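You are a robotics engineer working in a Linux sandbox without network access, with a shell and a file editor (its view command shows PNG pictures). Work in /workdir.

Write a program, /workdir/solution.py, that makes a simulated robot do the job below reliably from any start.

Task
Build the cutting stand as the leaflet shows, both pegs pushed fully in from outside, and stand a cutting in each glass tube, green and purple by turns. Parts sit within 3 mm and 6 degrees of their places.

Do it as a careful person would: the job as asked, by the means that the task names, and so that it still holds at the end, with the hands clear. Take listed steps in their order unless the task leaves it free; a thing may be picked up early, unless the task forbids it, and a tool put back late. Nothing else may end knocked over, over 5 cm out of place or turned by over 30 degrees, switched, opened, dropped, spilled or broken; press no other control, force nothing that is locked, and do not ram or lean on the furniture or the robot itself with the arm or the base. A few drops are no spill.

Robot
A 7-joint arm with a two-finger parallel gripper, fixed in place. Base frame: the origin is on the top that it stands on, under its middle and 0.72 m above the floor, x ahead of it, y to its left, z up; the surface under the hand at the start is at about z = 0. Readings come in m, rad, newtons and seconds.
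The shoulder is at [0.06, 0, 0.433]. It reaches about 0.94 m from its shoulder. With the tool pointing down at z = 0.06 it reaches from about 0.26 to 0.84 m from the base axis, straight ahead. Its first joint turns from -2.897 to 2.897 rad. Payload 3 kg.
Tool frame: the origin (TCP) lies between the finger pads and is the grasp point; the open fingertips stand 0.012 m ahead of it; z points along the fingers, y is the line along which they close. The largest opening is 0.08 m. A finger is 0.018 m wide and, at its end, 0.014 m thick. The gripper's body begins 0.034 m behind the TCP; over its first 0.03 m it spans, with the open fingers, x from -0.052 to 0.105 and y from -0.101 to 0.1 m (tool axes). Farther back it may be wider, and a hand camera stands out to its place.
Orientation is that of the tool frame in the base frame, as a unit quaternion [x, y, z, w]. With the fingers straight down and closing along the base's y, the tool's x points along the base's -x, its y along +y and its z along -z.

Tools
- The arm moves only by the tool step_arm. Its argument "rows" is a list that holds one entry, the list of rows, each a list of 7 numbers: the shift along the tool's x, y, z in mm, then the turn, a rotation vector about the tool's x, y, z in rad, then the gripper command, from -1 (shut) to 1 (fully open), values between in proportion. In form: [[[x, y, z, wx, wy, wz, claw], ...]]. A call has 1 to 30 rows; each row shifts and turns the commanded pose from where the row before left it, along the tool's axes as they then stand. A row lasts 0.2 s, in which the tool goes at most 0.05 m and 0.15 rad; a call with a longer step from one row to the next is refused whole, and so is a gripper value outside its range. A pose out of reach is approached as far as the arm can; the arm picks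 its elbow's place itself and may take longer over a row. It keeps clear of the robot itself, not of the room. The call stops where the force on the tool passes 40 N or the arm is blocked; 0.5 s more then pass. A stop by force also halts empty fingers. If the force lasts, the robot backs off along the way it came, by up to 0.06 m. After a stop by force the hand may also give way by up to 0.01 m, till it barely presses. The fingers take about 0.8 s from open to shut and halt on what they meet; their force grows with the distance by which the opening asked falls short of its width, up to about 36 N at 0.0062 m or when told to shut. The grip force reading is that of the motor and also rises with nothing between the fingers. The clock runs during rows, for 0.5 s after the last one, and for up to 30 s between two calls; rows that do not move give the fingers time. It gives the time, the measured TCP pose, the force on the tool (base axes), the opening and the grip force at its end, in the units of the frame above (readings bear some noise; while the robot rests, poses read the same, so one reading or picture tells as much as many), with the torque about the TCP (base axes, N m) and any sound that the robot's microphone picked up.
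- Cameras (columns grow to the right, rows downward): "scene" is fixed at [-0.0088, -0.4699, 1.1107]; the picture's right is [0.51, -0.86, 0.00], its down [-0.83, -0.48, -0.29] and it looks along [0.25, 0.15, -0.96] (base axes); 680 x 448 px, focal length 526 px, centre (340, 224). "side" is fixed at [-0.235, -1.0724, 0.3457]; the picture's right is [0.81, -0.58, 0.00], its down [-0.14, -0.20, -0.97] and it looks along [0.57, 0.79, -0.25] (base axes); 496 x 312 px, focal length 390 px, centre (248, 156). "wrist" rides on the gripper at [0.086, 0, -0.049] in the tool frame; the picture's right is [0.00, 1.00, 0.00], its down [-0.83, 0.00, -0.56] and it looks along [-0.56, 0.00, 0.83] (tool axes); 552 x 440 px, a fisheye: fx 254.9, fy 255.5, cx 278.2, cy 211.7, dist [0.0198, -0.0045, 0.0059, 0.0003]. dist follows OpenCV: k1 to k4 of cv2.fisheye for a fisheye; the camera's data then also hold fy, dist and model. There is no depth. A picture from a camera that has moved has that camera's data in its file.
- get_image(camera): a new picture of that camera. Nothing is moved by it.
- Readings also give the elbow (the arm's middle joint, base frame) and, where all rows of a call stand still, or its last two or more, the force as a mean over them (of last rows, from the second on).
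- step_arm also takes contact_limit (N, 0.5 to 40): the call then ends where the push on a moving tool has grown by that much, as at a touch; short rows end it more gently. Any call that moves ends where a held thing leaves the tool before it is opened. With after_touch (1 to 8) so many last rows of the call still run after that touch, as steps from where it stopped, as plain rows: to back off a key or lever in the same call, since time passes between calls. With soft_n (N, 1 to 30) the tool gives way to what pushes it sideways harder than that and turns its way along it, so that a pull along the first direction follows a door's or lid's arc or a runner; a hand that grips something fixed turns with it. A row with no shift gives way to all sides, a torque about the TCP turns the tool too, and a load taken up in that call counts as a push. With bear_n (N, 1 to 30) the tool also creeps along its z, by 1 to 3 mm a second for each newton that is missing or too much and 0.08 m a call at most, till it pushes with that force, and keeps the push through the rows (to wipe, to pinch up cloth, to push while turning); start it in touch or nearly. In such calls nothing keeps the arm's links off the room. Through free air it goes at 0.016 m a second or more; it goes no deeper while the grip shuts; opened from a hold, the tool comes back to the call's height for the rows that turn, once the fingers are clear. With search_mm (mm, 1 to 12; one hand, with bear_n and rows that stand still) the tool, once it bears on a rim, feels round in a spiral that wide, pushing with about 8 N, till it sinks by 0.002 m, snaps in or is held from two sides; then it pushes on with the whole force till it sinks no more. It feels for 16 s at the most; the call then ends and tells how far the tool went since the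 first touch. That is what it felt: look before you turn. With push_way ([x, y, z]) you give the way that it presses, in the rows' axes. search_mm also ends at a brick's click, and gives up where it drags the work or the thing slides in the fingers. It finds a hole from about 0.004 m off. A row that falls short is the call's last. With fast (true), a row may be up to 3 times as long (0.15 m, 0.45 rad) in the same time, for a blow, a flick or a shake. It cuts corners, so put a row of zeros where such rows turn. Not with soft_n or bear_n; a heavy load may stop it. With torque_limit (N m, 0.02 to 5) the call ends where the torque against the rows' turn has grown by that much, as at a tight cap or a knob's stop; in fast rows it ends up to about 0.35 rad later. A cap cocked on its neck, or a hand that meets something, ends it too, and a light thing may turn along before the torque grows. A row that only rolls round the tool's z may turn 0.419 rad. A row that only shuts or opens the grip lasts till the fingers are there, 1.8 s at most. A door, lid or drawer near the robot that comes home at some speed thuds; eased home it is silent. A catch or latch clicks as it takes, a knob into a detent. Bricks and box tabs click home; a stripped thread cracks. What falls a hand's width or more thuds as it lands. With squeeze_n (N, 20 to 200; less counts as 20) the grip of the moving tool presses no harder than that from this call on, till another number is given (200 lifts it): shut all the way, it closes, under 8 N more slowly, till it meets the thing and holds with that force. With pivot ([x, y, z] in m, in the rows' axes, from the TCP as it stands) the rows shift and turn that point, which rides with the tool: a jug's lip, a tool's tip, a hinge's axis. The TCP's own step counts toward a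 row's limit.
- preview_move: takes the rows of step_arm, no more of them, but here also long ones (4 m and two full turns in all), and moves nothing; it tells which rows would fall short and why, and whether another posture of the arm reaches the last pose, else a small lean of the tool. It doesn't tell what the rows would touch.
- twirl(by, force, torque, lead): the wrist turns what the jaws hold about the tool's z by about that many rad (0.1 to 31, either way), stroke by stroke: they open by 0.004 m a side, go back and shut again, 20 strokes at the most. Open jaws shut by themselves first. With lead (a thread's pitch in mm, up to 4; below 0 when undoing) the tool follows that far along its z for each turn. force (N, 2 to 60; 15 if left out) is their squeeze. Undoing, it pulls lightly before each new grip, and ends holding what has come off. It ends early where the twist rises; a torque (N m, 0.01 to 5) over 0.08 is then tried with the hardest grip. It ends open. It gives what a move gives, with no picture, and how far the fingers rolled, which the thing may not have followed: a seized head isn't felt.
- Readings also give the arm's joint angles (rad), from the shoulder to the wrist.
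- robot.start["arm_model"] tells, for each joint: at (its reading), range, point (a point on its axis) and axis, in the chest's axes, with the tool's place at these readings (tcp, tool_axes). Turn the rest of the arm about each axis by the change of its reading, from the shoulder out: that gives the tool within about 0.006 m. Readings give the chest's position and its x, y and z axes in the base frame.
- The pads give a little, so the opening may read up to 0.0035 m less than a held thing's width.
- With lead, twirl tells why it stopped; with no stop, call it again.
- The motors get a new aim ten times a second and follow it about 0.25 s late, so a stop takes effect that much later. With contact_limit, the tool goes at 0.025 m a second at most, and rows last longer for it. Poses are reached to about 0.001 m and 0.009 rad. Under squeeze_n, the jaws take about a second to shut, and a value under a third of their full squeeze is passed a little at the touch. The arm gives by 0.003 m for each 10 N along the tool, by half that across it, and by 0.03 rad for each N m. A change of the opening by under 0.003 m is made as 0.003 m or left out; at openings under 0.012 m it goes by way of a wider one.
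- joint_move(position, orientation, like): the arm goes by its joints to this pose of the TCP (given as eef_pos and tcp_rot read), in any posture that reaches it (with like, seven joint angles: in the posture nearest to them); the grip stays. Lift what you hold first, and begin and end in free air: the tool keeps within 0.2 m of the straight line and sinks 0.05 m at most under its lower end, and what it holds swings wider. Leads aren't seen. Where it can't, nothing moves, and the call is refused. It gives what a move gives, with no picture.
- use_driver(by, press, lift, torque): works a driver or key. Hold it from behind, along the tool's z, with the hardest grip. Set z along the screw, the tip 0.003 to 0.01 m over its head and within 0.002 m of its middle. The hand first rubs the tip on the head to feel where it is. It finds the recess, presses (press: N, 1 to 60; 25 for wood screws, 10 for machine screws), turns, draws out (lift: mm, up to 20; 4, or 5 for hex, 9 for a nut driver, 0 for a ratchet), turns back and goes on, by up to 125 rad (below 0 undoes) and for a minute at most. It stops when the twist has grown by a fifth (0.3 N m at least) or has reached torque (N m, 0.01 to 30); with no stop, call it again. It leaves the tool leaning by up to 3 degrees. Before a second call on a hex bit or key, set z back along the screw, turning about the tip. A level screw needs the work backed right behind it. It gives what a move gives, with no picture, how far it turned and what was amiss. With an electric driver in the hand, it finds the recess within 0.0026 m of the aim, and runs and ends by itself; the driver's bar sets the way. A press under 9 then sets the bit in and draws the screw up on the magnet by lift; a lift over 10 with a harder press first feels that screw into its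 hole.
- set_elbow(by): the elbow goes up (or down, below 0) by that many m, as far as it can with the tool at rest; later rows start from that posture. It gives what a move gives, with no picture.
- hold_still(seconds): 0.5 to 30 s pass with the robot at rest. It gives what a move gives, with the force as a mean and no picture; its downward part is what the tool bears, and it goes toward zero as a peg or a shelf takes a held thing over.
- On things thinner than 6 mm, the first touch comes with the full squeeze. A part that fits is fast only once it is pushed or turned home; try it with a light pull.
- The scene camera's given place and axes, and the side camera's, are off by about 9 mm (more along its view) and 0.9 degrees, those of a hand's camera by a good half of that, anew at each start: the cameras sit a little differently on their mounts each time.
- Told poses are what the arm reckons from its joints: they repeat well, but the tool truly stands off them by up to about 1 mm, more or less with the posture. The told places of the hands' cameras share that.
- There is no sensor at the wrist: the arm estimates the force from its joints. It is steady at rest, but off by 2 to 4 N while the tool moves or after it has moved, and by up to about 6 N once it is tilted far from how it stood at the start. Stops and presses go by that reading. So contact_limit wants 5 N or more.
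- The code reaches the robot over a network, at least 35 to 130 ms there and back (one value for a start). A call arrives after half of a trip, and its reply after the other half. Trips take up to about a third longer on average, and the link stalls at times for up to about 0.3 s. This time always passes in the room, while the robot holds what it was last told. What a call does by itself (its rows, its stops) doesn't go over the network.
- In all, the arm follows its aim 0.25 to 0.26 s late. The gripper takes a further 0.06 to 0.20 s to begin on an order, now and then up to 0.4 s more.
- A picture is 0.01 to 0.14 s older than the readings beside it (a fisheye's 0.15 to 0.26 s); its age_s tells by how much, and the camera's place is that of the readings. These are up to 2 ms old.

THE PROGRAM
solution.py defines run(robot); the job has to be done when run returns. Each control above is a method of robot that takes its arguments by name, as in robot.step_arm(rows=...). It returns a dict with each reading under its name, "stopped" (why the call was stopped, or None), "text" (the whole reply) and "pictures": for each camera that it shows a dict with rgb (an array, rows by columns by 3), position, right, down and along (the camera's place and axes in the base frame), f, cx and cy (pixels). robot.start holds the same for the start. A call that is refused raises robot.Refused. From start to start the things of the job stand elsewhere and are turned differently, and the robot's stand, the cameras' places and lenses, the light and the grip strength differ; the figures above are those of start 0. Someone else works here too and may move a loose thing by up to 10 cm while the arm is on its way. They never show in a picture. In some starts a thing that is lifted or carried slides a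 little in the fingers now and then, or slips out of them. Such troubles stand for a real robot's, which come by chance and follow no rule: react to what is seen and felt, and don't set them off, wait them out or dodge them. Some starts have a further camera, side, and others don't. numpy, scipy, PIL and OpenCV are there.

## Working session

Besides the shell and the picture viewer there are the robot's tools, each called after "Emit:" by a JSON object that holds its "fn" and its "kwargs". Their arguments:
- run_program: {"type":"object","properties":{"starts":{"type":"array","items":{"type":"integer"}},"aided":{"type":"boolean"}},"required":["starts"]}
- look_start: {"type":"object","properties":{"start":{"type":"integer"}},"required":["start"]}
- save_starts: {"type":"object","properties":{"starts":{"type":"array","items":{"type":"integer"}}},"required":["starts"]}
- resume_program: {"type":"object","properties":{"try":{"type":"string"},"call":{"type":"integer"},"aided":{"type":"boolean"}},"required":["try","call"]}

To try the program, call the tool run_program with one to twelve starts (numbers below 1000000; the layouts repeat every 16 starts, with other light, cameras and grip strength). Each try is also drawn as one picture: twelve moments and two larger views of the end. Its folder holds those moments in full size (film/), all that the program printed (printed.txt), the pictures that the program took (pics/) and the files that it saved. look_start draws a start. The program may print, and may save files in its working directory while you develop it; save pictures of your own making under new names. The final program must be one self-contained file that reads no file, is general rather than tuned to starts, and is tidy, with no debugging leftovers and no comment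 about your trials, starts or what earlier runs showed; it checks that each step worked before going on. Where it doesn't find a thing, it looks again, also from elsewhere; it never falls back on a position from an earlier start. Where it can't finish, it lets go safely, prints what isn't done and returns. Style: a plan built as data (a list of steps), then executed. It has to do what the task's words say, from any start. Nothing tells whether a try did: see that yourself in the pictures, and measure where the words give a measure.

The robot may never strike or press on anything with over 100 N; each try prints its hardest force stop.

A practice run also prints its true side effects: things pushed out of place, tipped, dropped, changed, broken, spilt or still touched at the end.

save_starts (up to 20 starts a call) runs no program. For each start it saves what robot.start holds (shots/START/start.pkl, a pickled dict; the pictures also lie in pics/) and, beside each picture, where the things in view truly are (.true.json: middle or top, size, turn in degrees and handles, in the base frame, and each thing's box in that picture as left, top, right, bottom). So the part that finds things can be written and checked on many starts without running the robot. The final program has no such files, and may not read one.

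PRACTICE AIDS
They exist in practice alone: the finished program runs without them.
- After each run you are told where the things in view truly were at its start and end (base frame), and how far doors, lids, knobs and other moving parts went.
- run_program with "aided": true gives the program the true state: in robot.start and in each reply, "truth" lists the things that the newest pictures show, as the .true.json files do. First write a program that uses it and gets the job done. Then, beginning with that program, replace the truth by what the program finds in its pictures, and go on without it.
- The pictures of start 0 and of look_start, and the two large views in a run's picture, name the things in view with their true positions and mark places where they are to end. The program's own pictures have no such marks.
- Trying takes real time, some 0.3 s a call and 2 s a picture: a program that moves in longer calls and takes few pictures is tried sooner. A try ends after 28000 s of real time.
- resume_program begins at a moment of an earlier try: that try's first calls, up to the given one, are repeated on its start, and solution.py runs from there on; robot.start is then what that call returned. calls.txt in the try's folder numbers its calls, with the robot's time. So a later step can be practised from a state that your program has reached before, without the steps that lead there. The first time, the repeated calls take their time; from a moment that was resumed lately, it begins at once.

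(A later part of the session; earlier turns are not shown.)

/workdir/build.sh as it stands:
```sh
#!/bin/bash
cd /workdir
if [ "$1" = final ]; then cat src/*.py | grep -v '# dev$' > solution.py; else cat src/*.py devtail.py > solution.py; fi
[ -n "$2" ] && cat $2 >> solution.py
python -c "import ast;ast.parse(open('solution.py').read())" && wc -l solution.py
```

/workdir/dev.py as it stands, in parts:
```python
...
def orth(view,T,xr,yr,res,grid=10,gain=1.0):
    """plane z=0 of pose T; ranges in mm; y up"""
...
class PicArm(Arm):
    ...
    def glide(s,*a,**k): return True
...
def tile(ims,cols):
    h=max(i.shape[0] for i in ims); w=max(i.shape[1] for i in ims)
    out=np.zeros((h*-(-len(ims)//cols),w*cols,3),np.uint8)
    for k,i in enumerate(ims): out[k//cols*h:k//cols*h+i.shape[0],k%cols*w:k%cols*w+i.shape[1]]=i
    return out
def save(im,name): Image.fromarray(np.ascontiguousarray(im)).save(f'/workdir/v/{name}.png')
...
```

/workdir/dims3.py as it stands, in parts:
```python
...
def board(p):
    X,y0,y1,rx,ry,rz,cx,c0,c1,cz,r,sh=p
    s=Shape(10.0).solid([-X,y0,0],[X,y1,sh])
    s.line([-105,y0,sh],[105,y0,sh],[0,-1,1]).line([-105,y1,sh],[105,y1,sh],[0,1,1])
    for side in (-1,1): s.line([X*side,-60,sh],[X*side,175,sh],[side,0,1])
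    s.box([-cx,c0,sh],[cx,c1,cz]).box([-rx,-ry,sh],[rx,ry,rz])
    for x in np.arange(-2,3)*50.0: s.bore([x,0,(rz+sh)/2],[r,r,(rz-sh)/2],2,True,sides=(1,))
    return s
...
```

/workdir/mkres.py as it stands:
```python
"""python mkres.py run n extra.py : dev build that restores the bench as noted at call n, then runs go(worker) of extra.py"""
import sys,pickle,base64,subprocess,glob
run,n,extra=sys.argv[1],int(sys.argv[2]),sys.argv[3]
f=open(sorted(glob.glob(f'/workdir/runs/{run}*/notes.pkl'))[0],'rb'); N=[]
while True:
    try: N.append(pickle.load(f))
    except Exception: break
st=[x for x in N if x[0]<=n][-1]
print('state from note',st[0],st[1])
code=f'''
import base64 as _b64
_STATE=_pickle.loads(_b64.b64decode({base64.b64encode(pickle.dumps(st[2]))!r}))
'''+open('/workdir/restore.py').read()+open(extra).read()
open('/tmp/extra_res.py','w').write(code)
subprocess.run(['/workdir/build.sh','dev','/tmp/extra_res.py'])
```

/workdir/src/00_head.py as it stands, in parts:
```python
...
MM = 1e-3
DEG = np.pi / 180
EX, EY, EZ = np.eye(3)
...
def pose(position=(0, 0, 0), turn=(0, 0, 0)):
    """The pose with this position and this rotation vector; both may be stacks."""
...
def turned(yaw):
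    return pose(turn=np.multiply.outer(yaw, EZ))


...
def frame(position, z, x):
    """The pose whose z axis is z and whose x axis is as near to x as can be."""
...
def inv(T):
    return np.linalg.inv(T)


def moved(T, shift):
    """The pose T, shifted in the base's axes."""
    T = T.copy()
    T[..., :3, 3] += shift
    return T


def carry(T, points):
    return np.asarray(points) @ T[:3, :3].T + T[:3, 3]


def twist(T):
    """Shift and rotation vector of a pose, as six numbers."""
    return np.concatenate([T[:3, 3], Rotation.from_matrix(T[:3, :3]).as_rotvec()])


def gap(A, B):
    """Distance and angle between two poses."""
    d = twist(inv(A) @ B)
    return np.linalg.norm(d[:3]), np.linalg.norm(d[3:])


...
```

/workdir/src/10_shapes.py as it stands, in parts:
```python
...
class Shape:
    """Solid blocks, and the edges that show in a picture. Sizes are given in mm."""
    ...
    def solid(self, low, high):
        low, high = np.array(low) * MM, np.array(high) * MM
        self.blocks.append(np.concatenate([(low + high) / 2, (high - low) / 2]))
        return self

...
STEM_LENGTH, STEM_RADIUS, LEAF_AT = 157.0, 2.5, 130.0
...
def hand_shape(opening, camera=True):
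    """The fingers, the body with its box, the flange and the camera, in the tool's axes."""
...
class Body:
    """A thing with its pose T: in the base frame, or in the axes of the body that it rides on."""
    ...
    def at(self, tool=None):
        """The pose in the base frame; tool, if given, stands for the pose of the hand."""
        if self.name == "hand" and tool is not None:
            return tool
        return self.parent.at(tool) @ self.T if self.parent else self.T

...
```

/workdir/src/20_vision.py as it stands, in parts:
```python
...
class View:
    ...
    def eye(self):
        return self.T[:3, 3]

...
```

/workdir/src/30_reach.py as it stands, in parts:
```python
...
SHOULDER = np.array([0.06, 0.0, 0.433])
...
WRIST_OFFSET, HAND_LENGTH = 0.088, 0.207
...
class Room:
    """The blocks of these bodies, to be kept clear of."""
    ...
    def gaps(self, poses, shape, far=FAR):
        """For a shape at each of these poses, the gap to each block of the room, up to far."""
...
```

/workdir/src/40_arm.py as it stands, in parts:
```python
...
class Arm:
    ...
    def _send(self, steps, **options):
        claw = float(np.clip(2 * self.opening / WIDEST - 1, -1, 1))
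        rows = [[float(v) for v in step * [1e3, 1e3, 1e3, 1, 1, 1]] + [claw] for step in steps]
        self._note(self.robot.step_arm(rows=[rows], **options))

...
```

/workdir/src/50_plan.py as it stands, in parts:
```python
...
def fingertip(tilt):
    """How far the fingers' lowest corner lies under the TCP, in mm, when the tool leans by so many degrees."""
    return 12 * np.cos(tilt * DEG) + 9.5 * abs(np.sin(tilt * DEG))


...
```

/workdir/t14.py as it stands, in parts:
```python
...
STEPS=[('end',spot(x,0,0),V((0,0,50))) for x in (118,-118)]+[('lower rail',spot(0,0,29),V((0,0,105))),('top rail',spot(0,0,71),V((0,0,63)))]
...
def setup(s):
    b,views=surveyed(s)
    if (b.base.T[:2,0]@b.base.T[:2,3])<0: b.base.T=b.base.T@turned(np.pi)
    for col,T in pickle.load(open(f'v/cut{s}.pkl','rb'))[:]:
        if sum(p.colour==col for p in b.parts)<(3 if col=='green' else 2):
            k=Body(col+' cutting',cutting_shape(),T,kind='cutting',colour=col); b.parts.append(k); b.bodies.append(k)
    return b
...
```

View /workdir/v/hard.png

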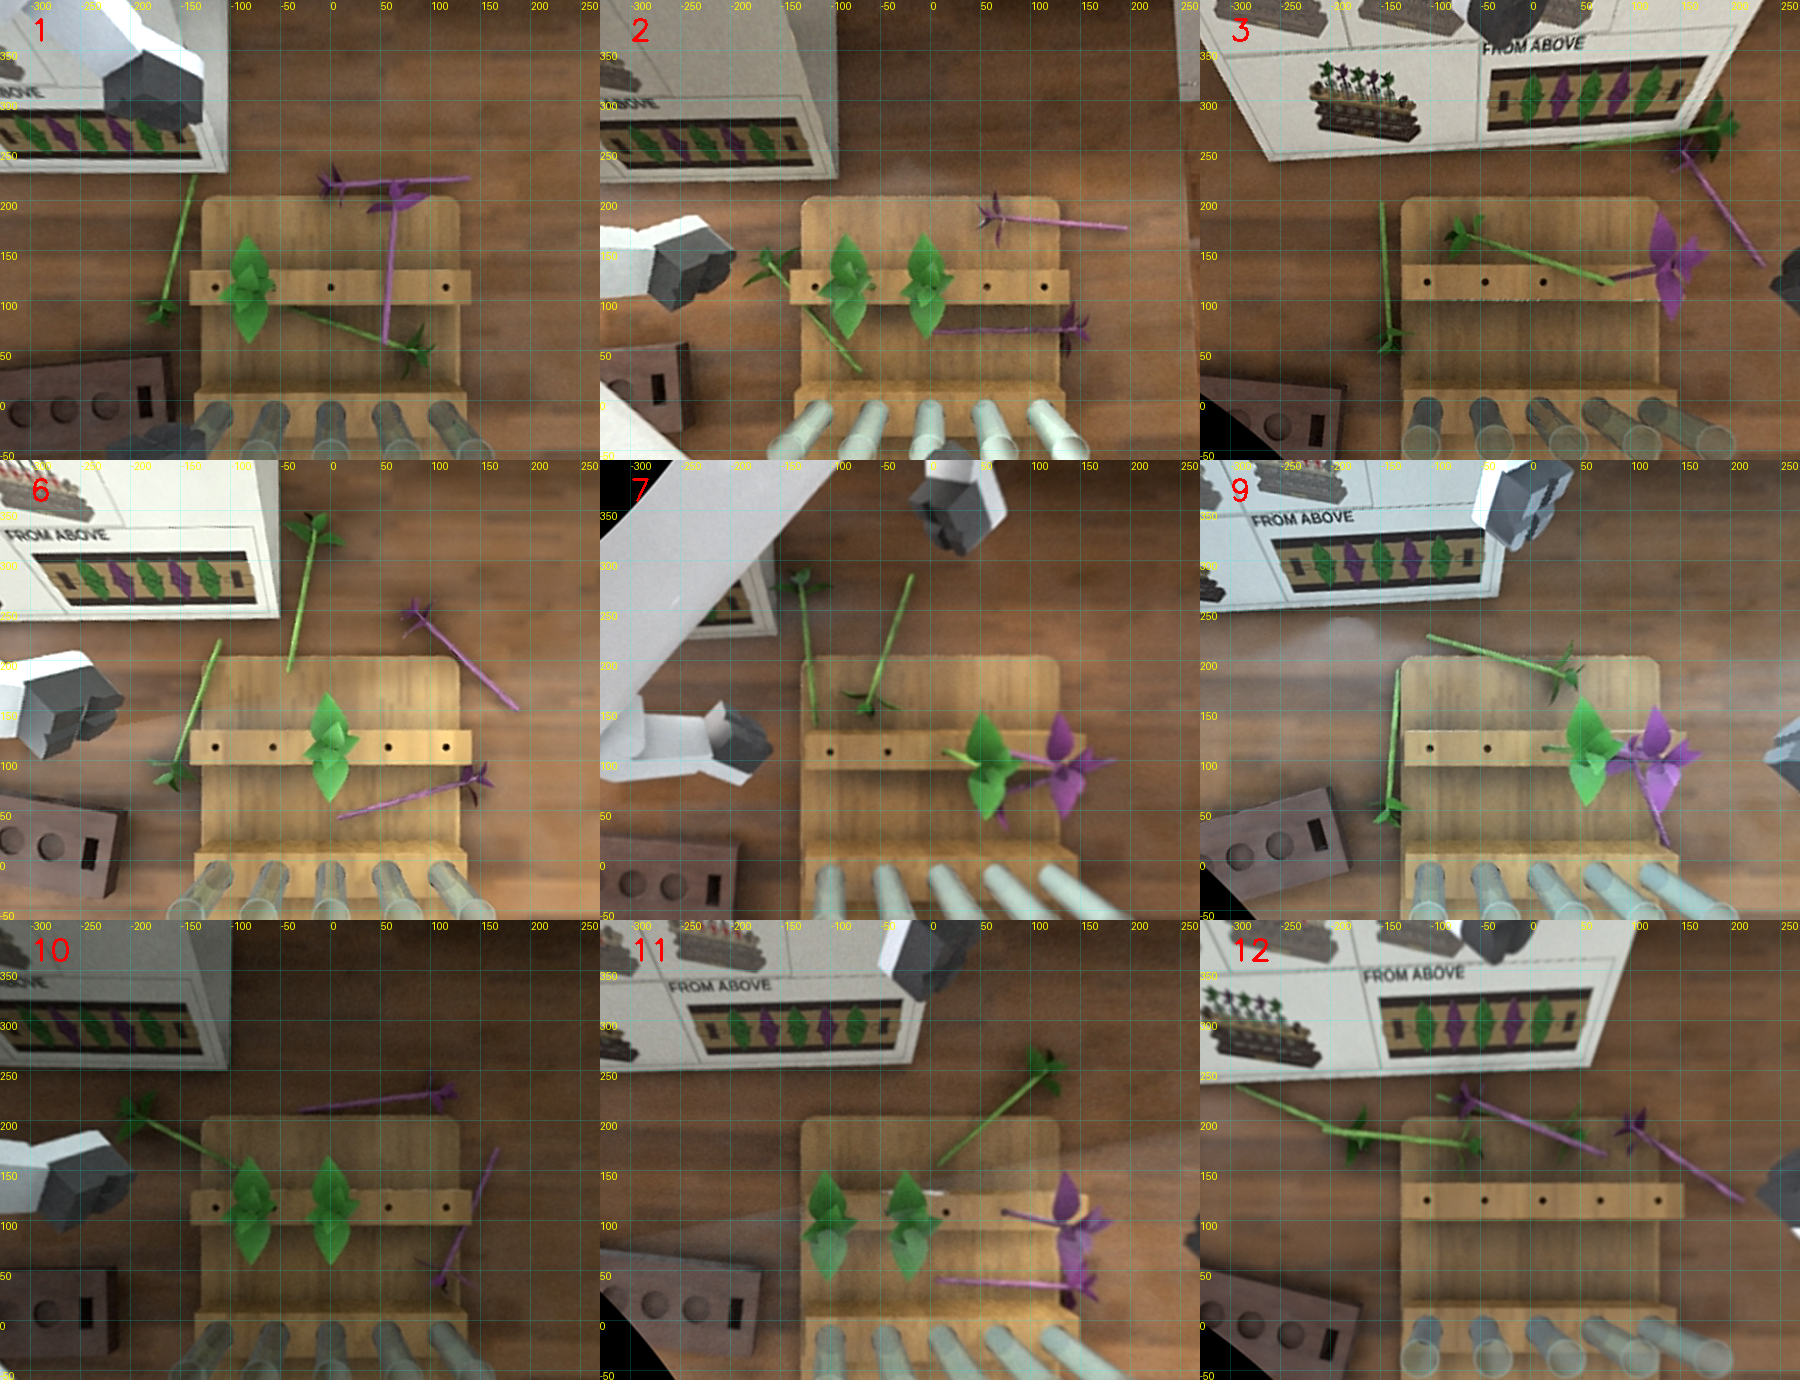

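```bash
cd /workdir && cat > t19.py <<'E'
from t14 import *
own=Room([Body('own',Shape().solid([-10, -22, LEAF_AT], [10, 22, LEAF_AT + 12]).solid([-4, -34, LEAF_AT + 5], [4, 34, LEAF_AT + 12]))])
def tools_of(p,X):
    h,lean,tilt,skew,under,flip=X.T
    T=p.at(); F=frame(T[:3,3],T[:3,2],-EZ)  # x down, z stem
    # tool z = x of F ; tool x = along stem
    B=np.eye(4); B[:3,:3]=np.array([[0,0,1],[0,-1,0],[1,0,0]]).T
    G=F@pose(np.outer(h*MM,EZ),np.outer(lean*DEG,EZ))@B@pose(turn=np.outer(skew*DEG,EZ))@pose(turn=np.outer(tilt*DEG,EY))
    s=np.sign(tilt)*np.minimum(np.abs(tilt)/12,1)
    cx=-s*9.0+s*np.minimum(4,under/np.maximum(np.sin(np.abs(tilt)*DEG),.2)*.5)
    cz=(fingertip(tilt)-under+cx*np.sin(tilt*DEG))/np.cos(tilt*DEG)
    return G@pose(-np.stack([cx,0*cx,cz],1)*MM)@turned(np.pi*(flip>0))
def reach(tools):
    span = tools[..., :3, 3] - HAND_LENGTH * tools[..., :3, 2] - SHOULDER
    along = (span * tools[..., :3, 2]).sum(-1)
    across = np.sqrt(np.maximum((span ** 2).sum(-1) - along ** 2, 0))
    return 0.714-np.hypot(along, across - WRIST_OFFSET)
lo=np.array([6,-30,-60,-float(sys.argv[1]),2.0,-1]);hi=np.array([124,30,60,float(sys.argv[1]),5,1])
for s in map(int,sys.argv[2:]):
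    b=setup(s)
    for name,T,way in STEPS[:11]:
        p=[p for p in b.parts if p.name==name and p.parent is not b.base][0]; p.parent=b.base; p.T=T
    cuts=[p for p in b.parts if p.kind=='cutting']
    for p in cuts: b.bodies.remove(p)
    room=b.room(); names=[f'{x.name}{k}' for x in b.bodies for k,_ in enumerate(x.shape.blocks)]
    for p in cuts:
        if p.at()[2,2]>.9: continue
        rng=np.random.default_rng(0)
        def score(X):
            tl=tools_of(p,X); G=np.zeros((len(X),len(names)))
            op=np.ceil((5/np.cos(X[:,3]*DEG)+18*np.tan(np.abs(X[:,3])*DEG)+8)/4)*4
            o=np.zeros(len(X))
            for w in np.unique(op):
                m=op==w; G[m]=room.gaps(tl[m],hand_shape(w*MM),.012); o[m]=own.gap(inv(p.at())@tl[m],hand_shape(w*MM))
            G=G-np.maximum(room.least-.0007,0)
            G=np.column_stack([G,reach(tl)*.3,o+.004]); return G.min(1),G
        X=rng.uniform(lo,hi,(3000,6))
        for it in range(7):
            sc,G=score(X); top=X[np.argsort(-sc)[:40]]; best=(sc.max(),X[sc.argmax()],G[sc.argmax()])
            X=np.clip(np.concatenate([top,np.repeat(top,15,0)+rng.normal(size=(600,6))*(hi-lo)*.1*.65**it]),lo,hi)
        Tb=inv(b.board.T)@p.at(); nm=names+['reach','leaves']
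        if best[0]<.0035: print(s,p.colour[:3],'foot',(Tb[:3,3]*1e3).round(),'dir',Tb[:3,2].round(2),'r %.2f %.2f'%(np.hypot(*p.at()[:2,3]),np.hypot(*carry(p.at(),[0,0,.13])[:2])),'gap %.1f'%(best[0]*1e3),best[1][:5].round(),[nm[i] for i in np.nonzero(best[2]<best[0]+.001)[0]],flush=True)
E
(python t19.py 25 0 1 2 3 4 5 6 7 > v/p19a.txt &  python t19.py 25 8 9 10 11 12 13 14 15 > v/p19b.txt; wait); cat v/p19a.txt v/p19b.txt
```

```text
2 gre foot [-68.  27.  10.] dir [-0.63  0.77  0.04] r 0.64 0.62 gap 2.3 [111. -27.   9. -24.   2.] ['table0', 'board1', 'leaves']
2 pur foot [-1. 69. 10.] dir [1.   0.02 0.03] r 0.72 0.84 gap -1.3 [16.  5. -2.  1.  2.] ['board0', 'board1', 'board2']
2 pur foot [202. 172.   2.] dir [-0.99  0.07  0.14] r 0.95 0.84 gap 2.3 [119.  18. -46.  -7.   2.] ['board0', 'board1', 'reach', 'leaves']
3 gre foot [ 42. 255.   2.] dir [0.99 0.1  0.1 ] r 0.69 0.81 gap -4.2 [117.  27.   5.  25.   3.] ['leaflet0', 'reach', 'leaves']
6 pur foot [ 6. 42. 11.] dir [0.96 0.28 0.03] r 0.77 0.87 gap -1.1 [61.  4.  9. 16.  2.] ['board1', 'board2', 'reach']
10 pur foot [171. 172.   1.] dir [-0.44 -0.88  0.15] r 0.93 0.91 gap -3.7 [122.  30. -20. -20.   2.] ['board1', 'reach', 'leaves']
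11 pur foot [ 2. 41. 12.] dir [ 1.   -0.04  0.01] r 0.75 0.87 gap -8.6 [ 6. -4. -1. -2.  2.] ['board1', 'board2']
13 pur foot [168. 174.   2.] dir [-0.5  -0.86  0.14] r 0.87 0.84 gap -0.7 [115.  28. -30. -25.   2.] ['board0', 'board1', 'reach', 'leaves']
15 pur foot [101. 253.   8.] dir [ 0.38 -0.92  0.05] r 0.88 0.86 gap -1.1 [ 40.  20. -20.  25.   3.] ['table0', 'board0', 'board1', 'reach']
```

View /workdir/v/heads.png

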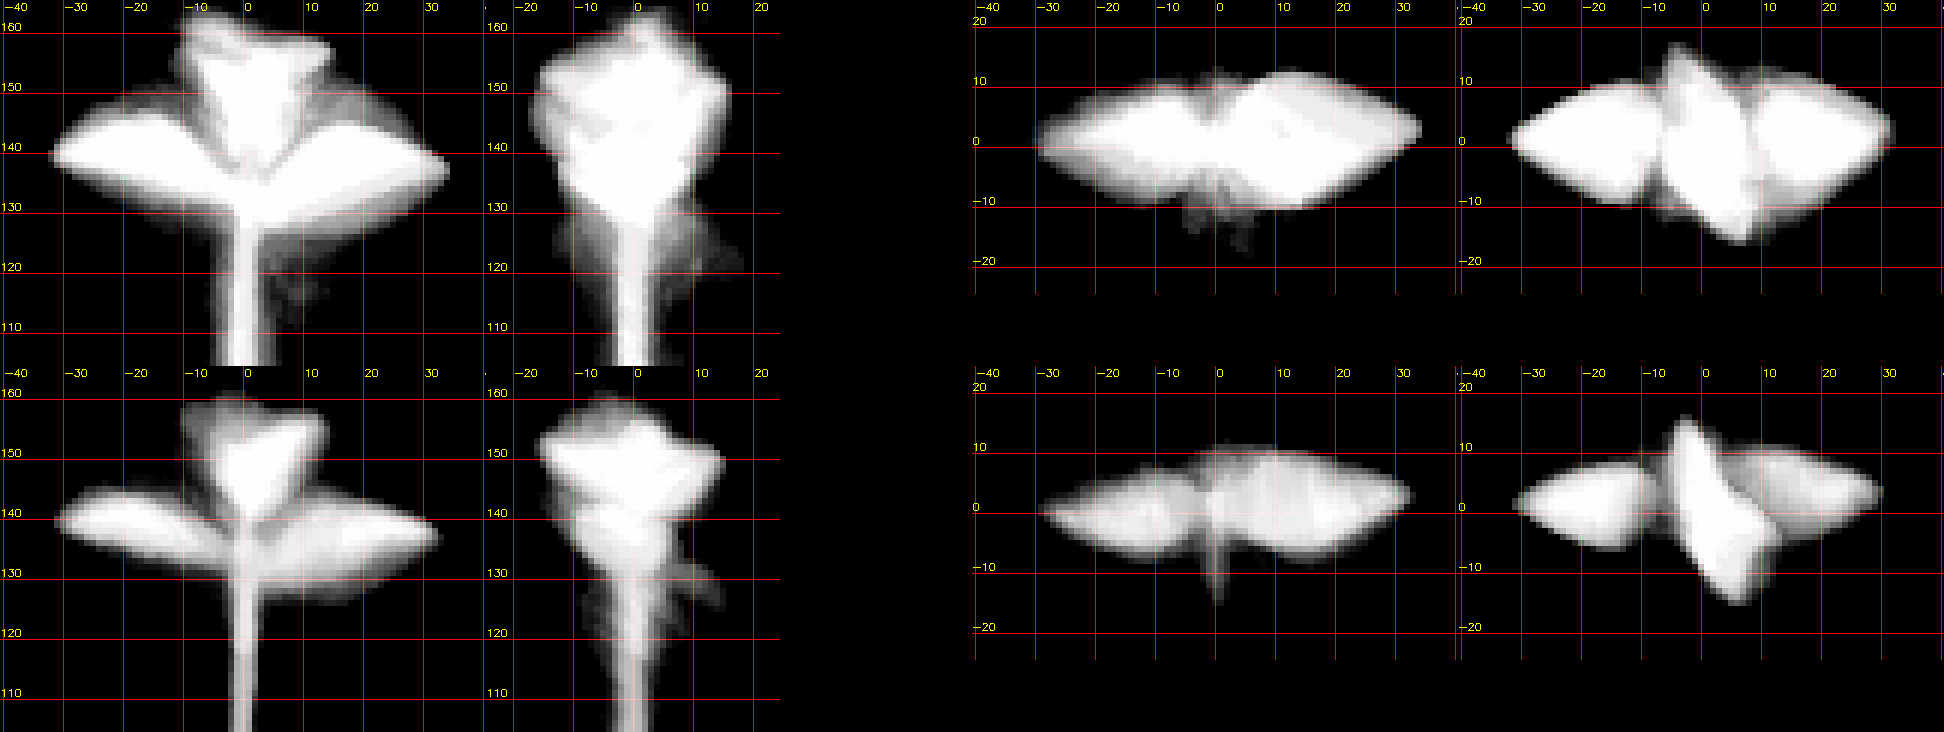

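```bash
cd /workdir && cat > x1.py <<'E'
def go(w):
    arm, b = w.arm, w.bench
    arm.opening = 0.03
    arm.glide([moved(arm.T, 0.1 * EZ)], rest=True)
    T0 = arm.T.copy()
    def series(tag, rows, n, **kw):
        T0 = arm.T.copy(); acc = np.eye(4); out = []
        for k in range(n):
            arm._send([np.array(r, float) * [MM, MM, MM, 1, 1, 1] for r in rows] + [np.zeros(6)] * 2, **kw)
            for r in rows: acc = acc @ pose(np.array(r[:3]) * MM, r[3:])
            out.append(twist(inv(T0 @ acc) @ arm.T) / [MM, MM, MM, DEG, DEG, DEG])
        print(tag); print(np.array(out).T.round(2))
    series('zero', [[0] * 6], 5)
    series('z+2', [[0, 0, 2, 0, 0, 0]], 14)
    series('y+.2', [[0, .2, 0, 0, 0, 0]], 14)
    series('z-10', [[0, 0, -10, 0, 0, 0]], 10)
    series('up down', [[0, 0, -10, 0, 0, 0], [0, 0, 10, 0, 0, 0]], 8)
    series('z+6 touch', [[0, 0, 6, 0, 0, 0]], 10, contact_limit=8)
    print(arm.robot.hold_still(seconds=0.5)['text'])
E
python mkres.py 008_start14 166 x1.py
```

```text
1746 solution.py
state from note 166   above
```

Emit:
{"fn": "resume_program", "kwargs": {"try": "010_start14", "call": 222}}

```text
start 14: the program ran to its end; ended at 356 s after 66 calls; force stops 0; side effects: none; picture: runs/012_start14/film.png
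truly, at the start (base frame, m): cutting stand base middle [0.337, 0.39, 0.011], turned 65.0 degrees; stand end middle [0.227, 0.131, 0.067], turned 85.0 degrees; cross peg middle [0.423, 0.112, 0.015], turned -66.0 degrees; stand end middle [0.306, 0.124, 0.067], turned 85.0 degrees; cross peg middle [0.378, 0.116, 0.015], turned -66.0 degrees; lower rail middle [0.303, 0.034, 0.02], turned 175.0 degrees; top rail middle [0.295, -0.053, 0.02], turned 175.0 degrees; glass tube middle [0.335, 0.59, 0.066], turned 90.0 degrees; mint cutting middle [0.213, 0.55, 0.013], turned 81.0 degrees; glass tube middle [0.335, 0.64, 0.066], turned 90.0 degrees; inch plant cutting middle [0.218, 0.739, 0.086], turned 90.0 degrees; glass tube middle [0.335, 0.69, 0.066], turned 90.0 degrees; mint cutting middle [0.218, 0.64, 0.086], turned 90.0 degrees; glass tube middle [0.335, 0.74, 0.066], turned 90.0 degrees; inch plant cutting middle [0.05, 0.758, 0.008], turned -125.0 degrees; glass tube middle [0.335, 0.79, 0.066], turned 90.0 degrees
truly, at the end (base frame, m): cutting stand base middle [0.335, 0.385, 0.011], turned 65.0 degrees; stand end middle [0.286, 0.278, 0.063], turned 65.0 degrees; cross peg middle [0.39, 0.504, 0.105], turned -115.0 degrees; stand end middle [0.384, 0.492, 0.063], turned 65.0 degrees; cross peg middle [0.378, 0.116, 0.015], turned -94.0 degrees; lower rail middle [0.335, 0.385, 0.051], turned -115.0 degrees; top rail middle [0.335, 0.385, 0.093], turned -115.0 degrees; glass tube middle [0.335, 0.59, 0.066], turned 90.0 degrees; mint cutting middle [0.213, 0.55, 0.013], turned 81.0 degrees; glass tube middle [0.335, 0.64, 0.066], turned 90.0 degrees; inch plant cutting middle [0.218, 0.739, 0.086], turned 90.0 degrees; glass tube middle [0.335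, 0.69, 0.066], turned 90.0 degrees; mint cutting middle [0.218, 0.64, 0.086], turned 90.0 degrees; glass tube middle [0.335, 0.74, 0.066], turned 90.0 degrees; inch plant cutting middle [0.05, 0.758, 0.008], turned -125.0 degrees; glass tube middle [0.335, 0.79, 0.066], turned 90.0 degrees
7 -0.18 -0.06  0.39 -0.04]
 [-0.13 -0.09  0.21 -0.02  0.43  0.15  0.8   0.12  0.21 -0.08 -0.32 -0.12  0.06  0.11]
 [ 0.03 -0.28 -0.23 -0.18 -0.31 -0.12 -0.15  0.09  0.02 -0.46 -0.1  -0.61 -0.29 -0.33]
 [ 0.    0.    0.    0.    0.    0.    0.    0.    0.    0.    0.    0.    0.    0.  ]
 [ 0.    0.    0.    0.    0.    0.    0.    0.    0.    0.    0.    0.    0.    0.  ]
 [ 0.    0.    0.    0.    0.    0.    0.    0.    0.    0.    0.    0.    0.    0.  ]]
y+.2
[[-0.04 -0.    0.    0.75  0.73  0.73 -0.27 -0.27 -0.27  0.11  0.08  0.13  0.13  0.04]
 [-0.29 -0.4  -0.6   0.04 -0.16 -0.36  0.25  0.05 -0.15  0.47  0.27 -0.06 -0.26 -0.42]
 [-0.01  0.    0.    0.32  0.42  0.42  0.03  0.03  0.03  0.03  0.13  0.14  0.14  0.12]
 [ 0.    0.    0.    0.    0.    0.    0.    0.    0.    0.    0.    0.    0.    0.  ]
 [ 0.    0.    0.    0.    0.    0.    0.    0.    0.    0.    0.    0.    0.    0.  ]
 [ 0.    0.    0.    0.    0.    0.    0.    0.    0.    0.    0.    0.    0.    0.  ]]
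z-10
[[-0.09 -0.34  0.28 -0.18 -0.15  0.24  0.47  0.44 -0.04  0.59]
 [ 0.37  0.1   0.63  0.8   0.95  0.75  0.82  1.06  0.69  0.99]
 [ 0.19 -0.07 -0.09  0.31  0.12 -0.28  0.32  0.53  0.09  0.07]
 [ 0.   -0.03  0.    0.    0.   -0.03  0.    0.    0.    0.  ]
 [ 0.   -0.16  0.    0.    0.   -0.16  0.    0.    0.    0.  ]
 [ 0.   -0.    0.    0.    0.   -0.    0.    0.    0.    0.  ]]
up down
[[-0.25 -0.32 -0.17 -0.11  0.12 -0.12 -0.2  -0.43]
 [ 0.03  0.12 -0.14 -0.18 -0.04 -0.27 -0.46 -0.33]
 [-0.28  0.12 -0.05  0.07 -0.07 -0.03 -0.06 -0.23]
 [ 0.    0.    0.    0.    0.    0.    0.    0.  ]
 [ 0.    0.    0.    0.    0.    0.    0.    0.  ]
 [ 0.    0.    0.    0.    0.    0.    0.    0.  ]]
z+6 touch
[[-0.1   0.31  0.22 -0.26 -0.18 -0.21  0.11  0.23 -0.02 -0.33]
 [ 0.25  0.51  0.19  0.42  0.05  0.34 -0.46  0.24  0.57 -0.35]
 [ 0.32 -0.36  0.17  0.17  0.43  0.15  0.48 -0.07  0.1   0.04]
 [ 0.    0.    0.    0.    0.    0.    0.    0.    0.    0.  ]
 [ 0.    0.    0.    0.    0.    0.    0.    0.    0.    0.  ]
 [ 0.    0.    0.    0.    0.    0.    0.    0.    0.    0.  ]]
time_s: 355.5
eef_pos: [0.3939, 0.5222, 0.2573]
tcp_rot: [-0.539, 0.831, -0.076, -0.117]
force: [0.2, 0.4, 2.2]
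mean force: [0.1, 0.42, 2.27]
ft_torque: [0.11, -0.01, -0.02]
width: 0.0299
grasp_force: 0.1
joint angles: [1.049, 0.569, -0.042, 1.676, -0.017, 1.175, -0.134]
elbow: [0.1822, 0.2062, 0.6548]
chest position: [-0.0, 0.0001, 0.4331]
chest axes: [[1.0, 0.0, 0.0], [0.0, 1.0, 0.0], [0.0, 0.0, 1.0]]
real 51 cpu 1
```

```bash
cd /workdir && cat > t20.py <<'E'
from t14 import *
ims=[]
for s in range(16):
    b=setup(s); v=b.arm.first['scene']
    res=3.0; xr=(-300,1000); yr=(-900,900)
    im=np.ascontiguousarray(orth(v,np.eye(4),xr,yr,res,grid=0,gain=min(2,100/np.median(v.rgb))))
    px=lambda p:(int((p[0]*1e3-xr[0])/res),int((yr[1]-p[1]*1e3)/res))
    for body in b.bodies:
        if body.name=='table': continue
        for blk in body.shape.blocks:
            c=np.array(list(itertools.product((-1,1),repeat=3)))*blk[3:]+blk[:3]
            h=cv2.convexHull(np.array([px(p) for p in carry(body.at(),c)]))
            cv2.polylines(im,[h],True,(255,0,0) if body.kind in('base',) else (255,255,0) if body.kind=='cutting' else (0,255,255),1)
    for r in (.3,.55,.8): cv2.circle(im,px([0,0]),int(r*1e3/res),(255,255,255),1)
    cv2.putText(im,str(s),(5,25),0,.8,(255,0,0),2); ims.append(im)
out=tile(ims,6); save(cv2.resize(out,None,fx=.75,fy=.75,interpolation=cv2.INTER_AREA),'a')
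E
python t20.py
```

```text
(no output)
```

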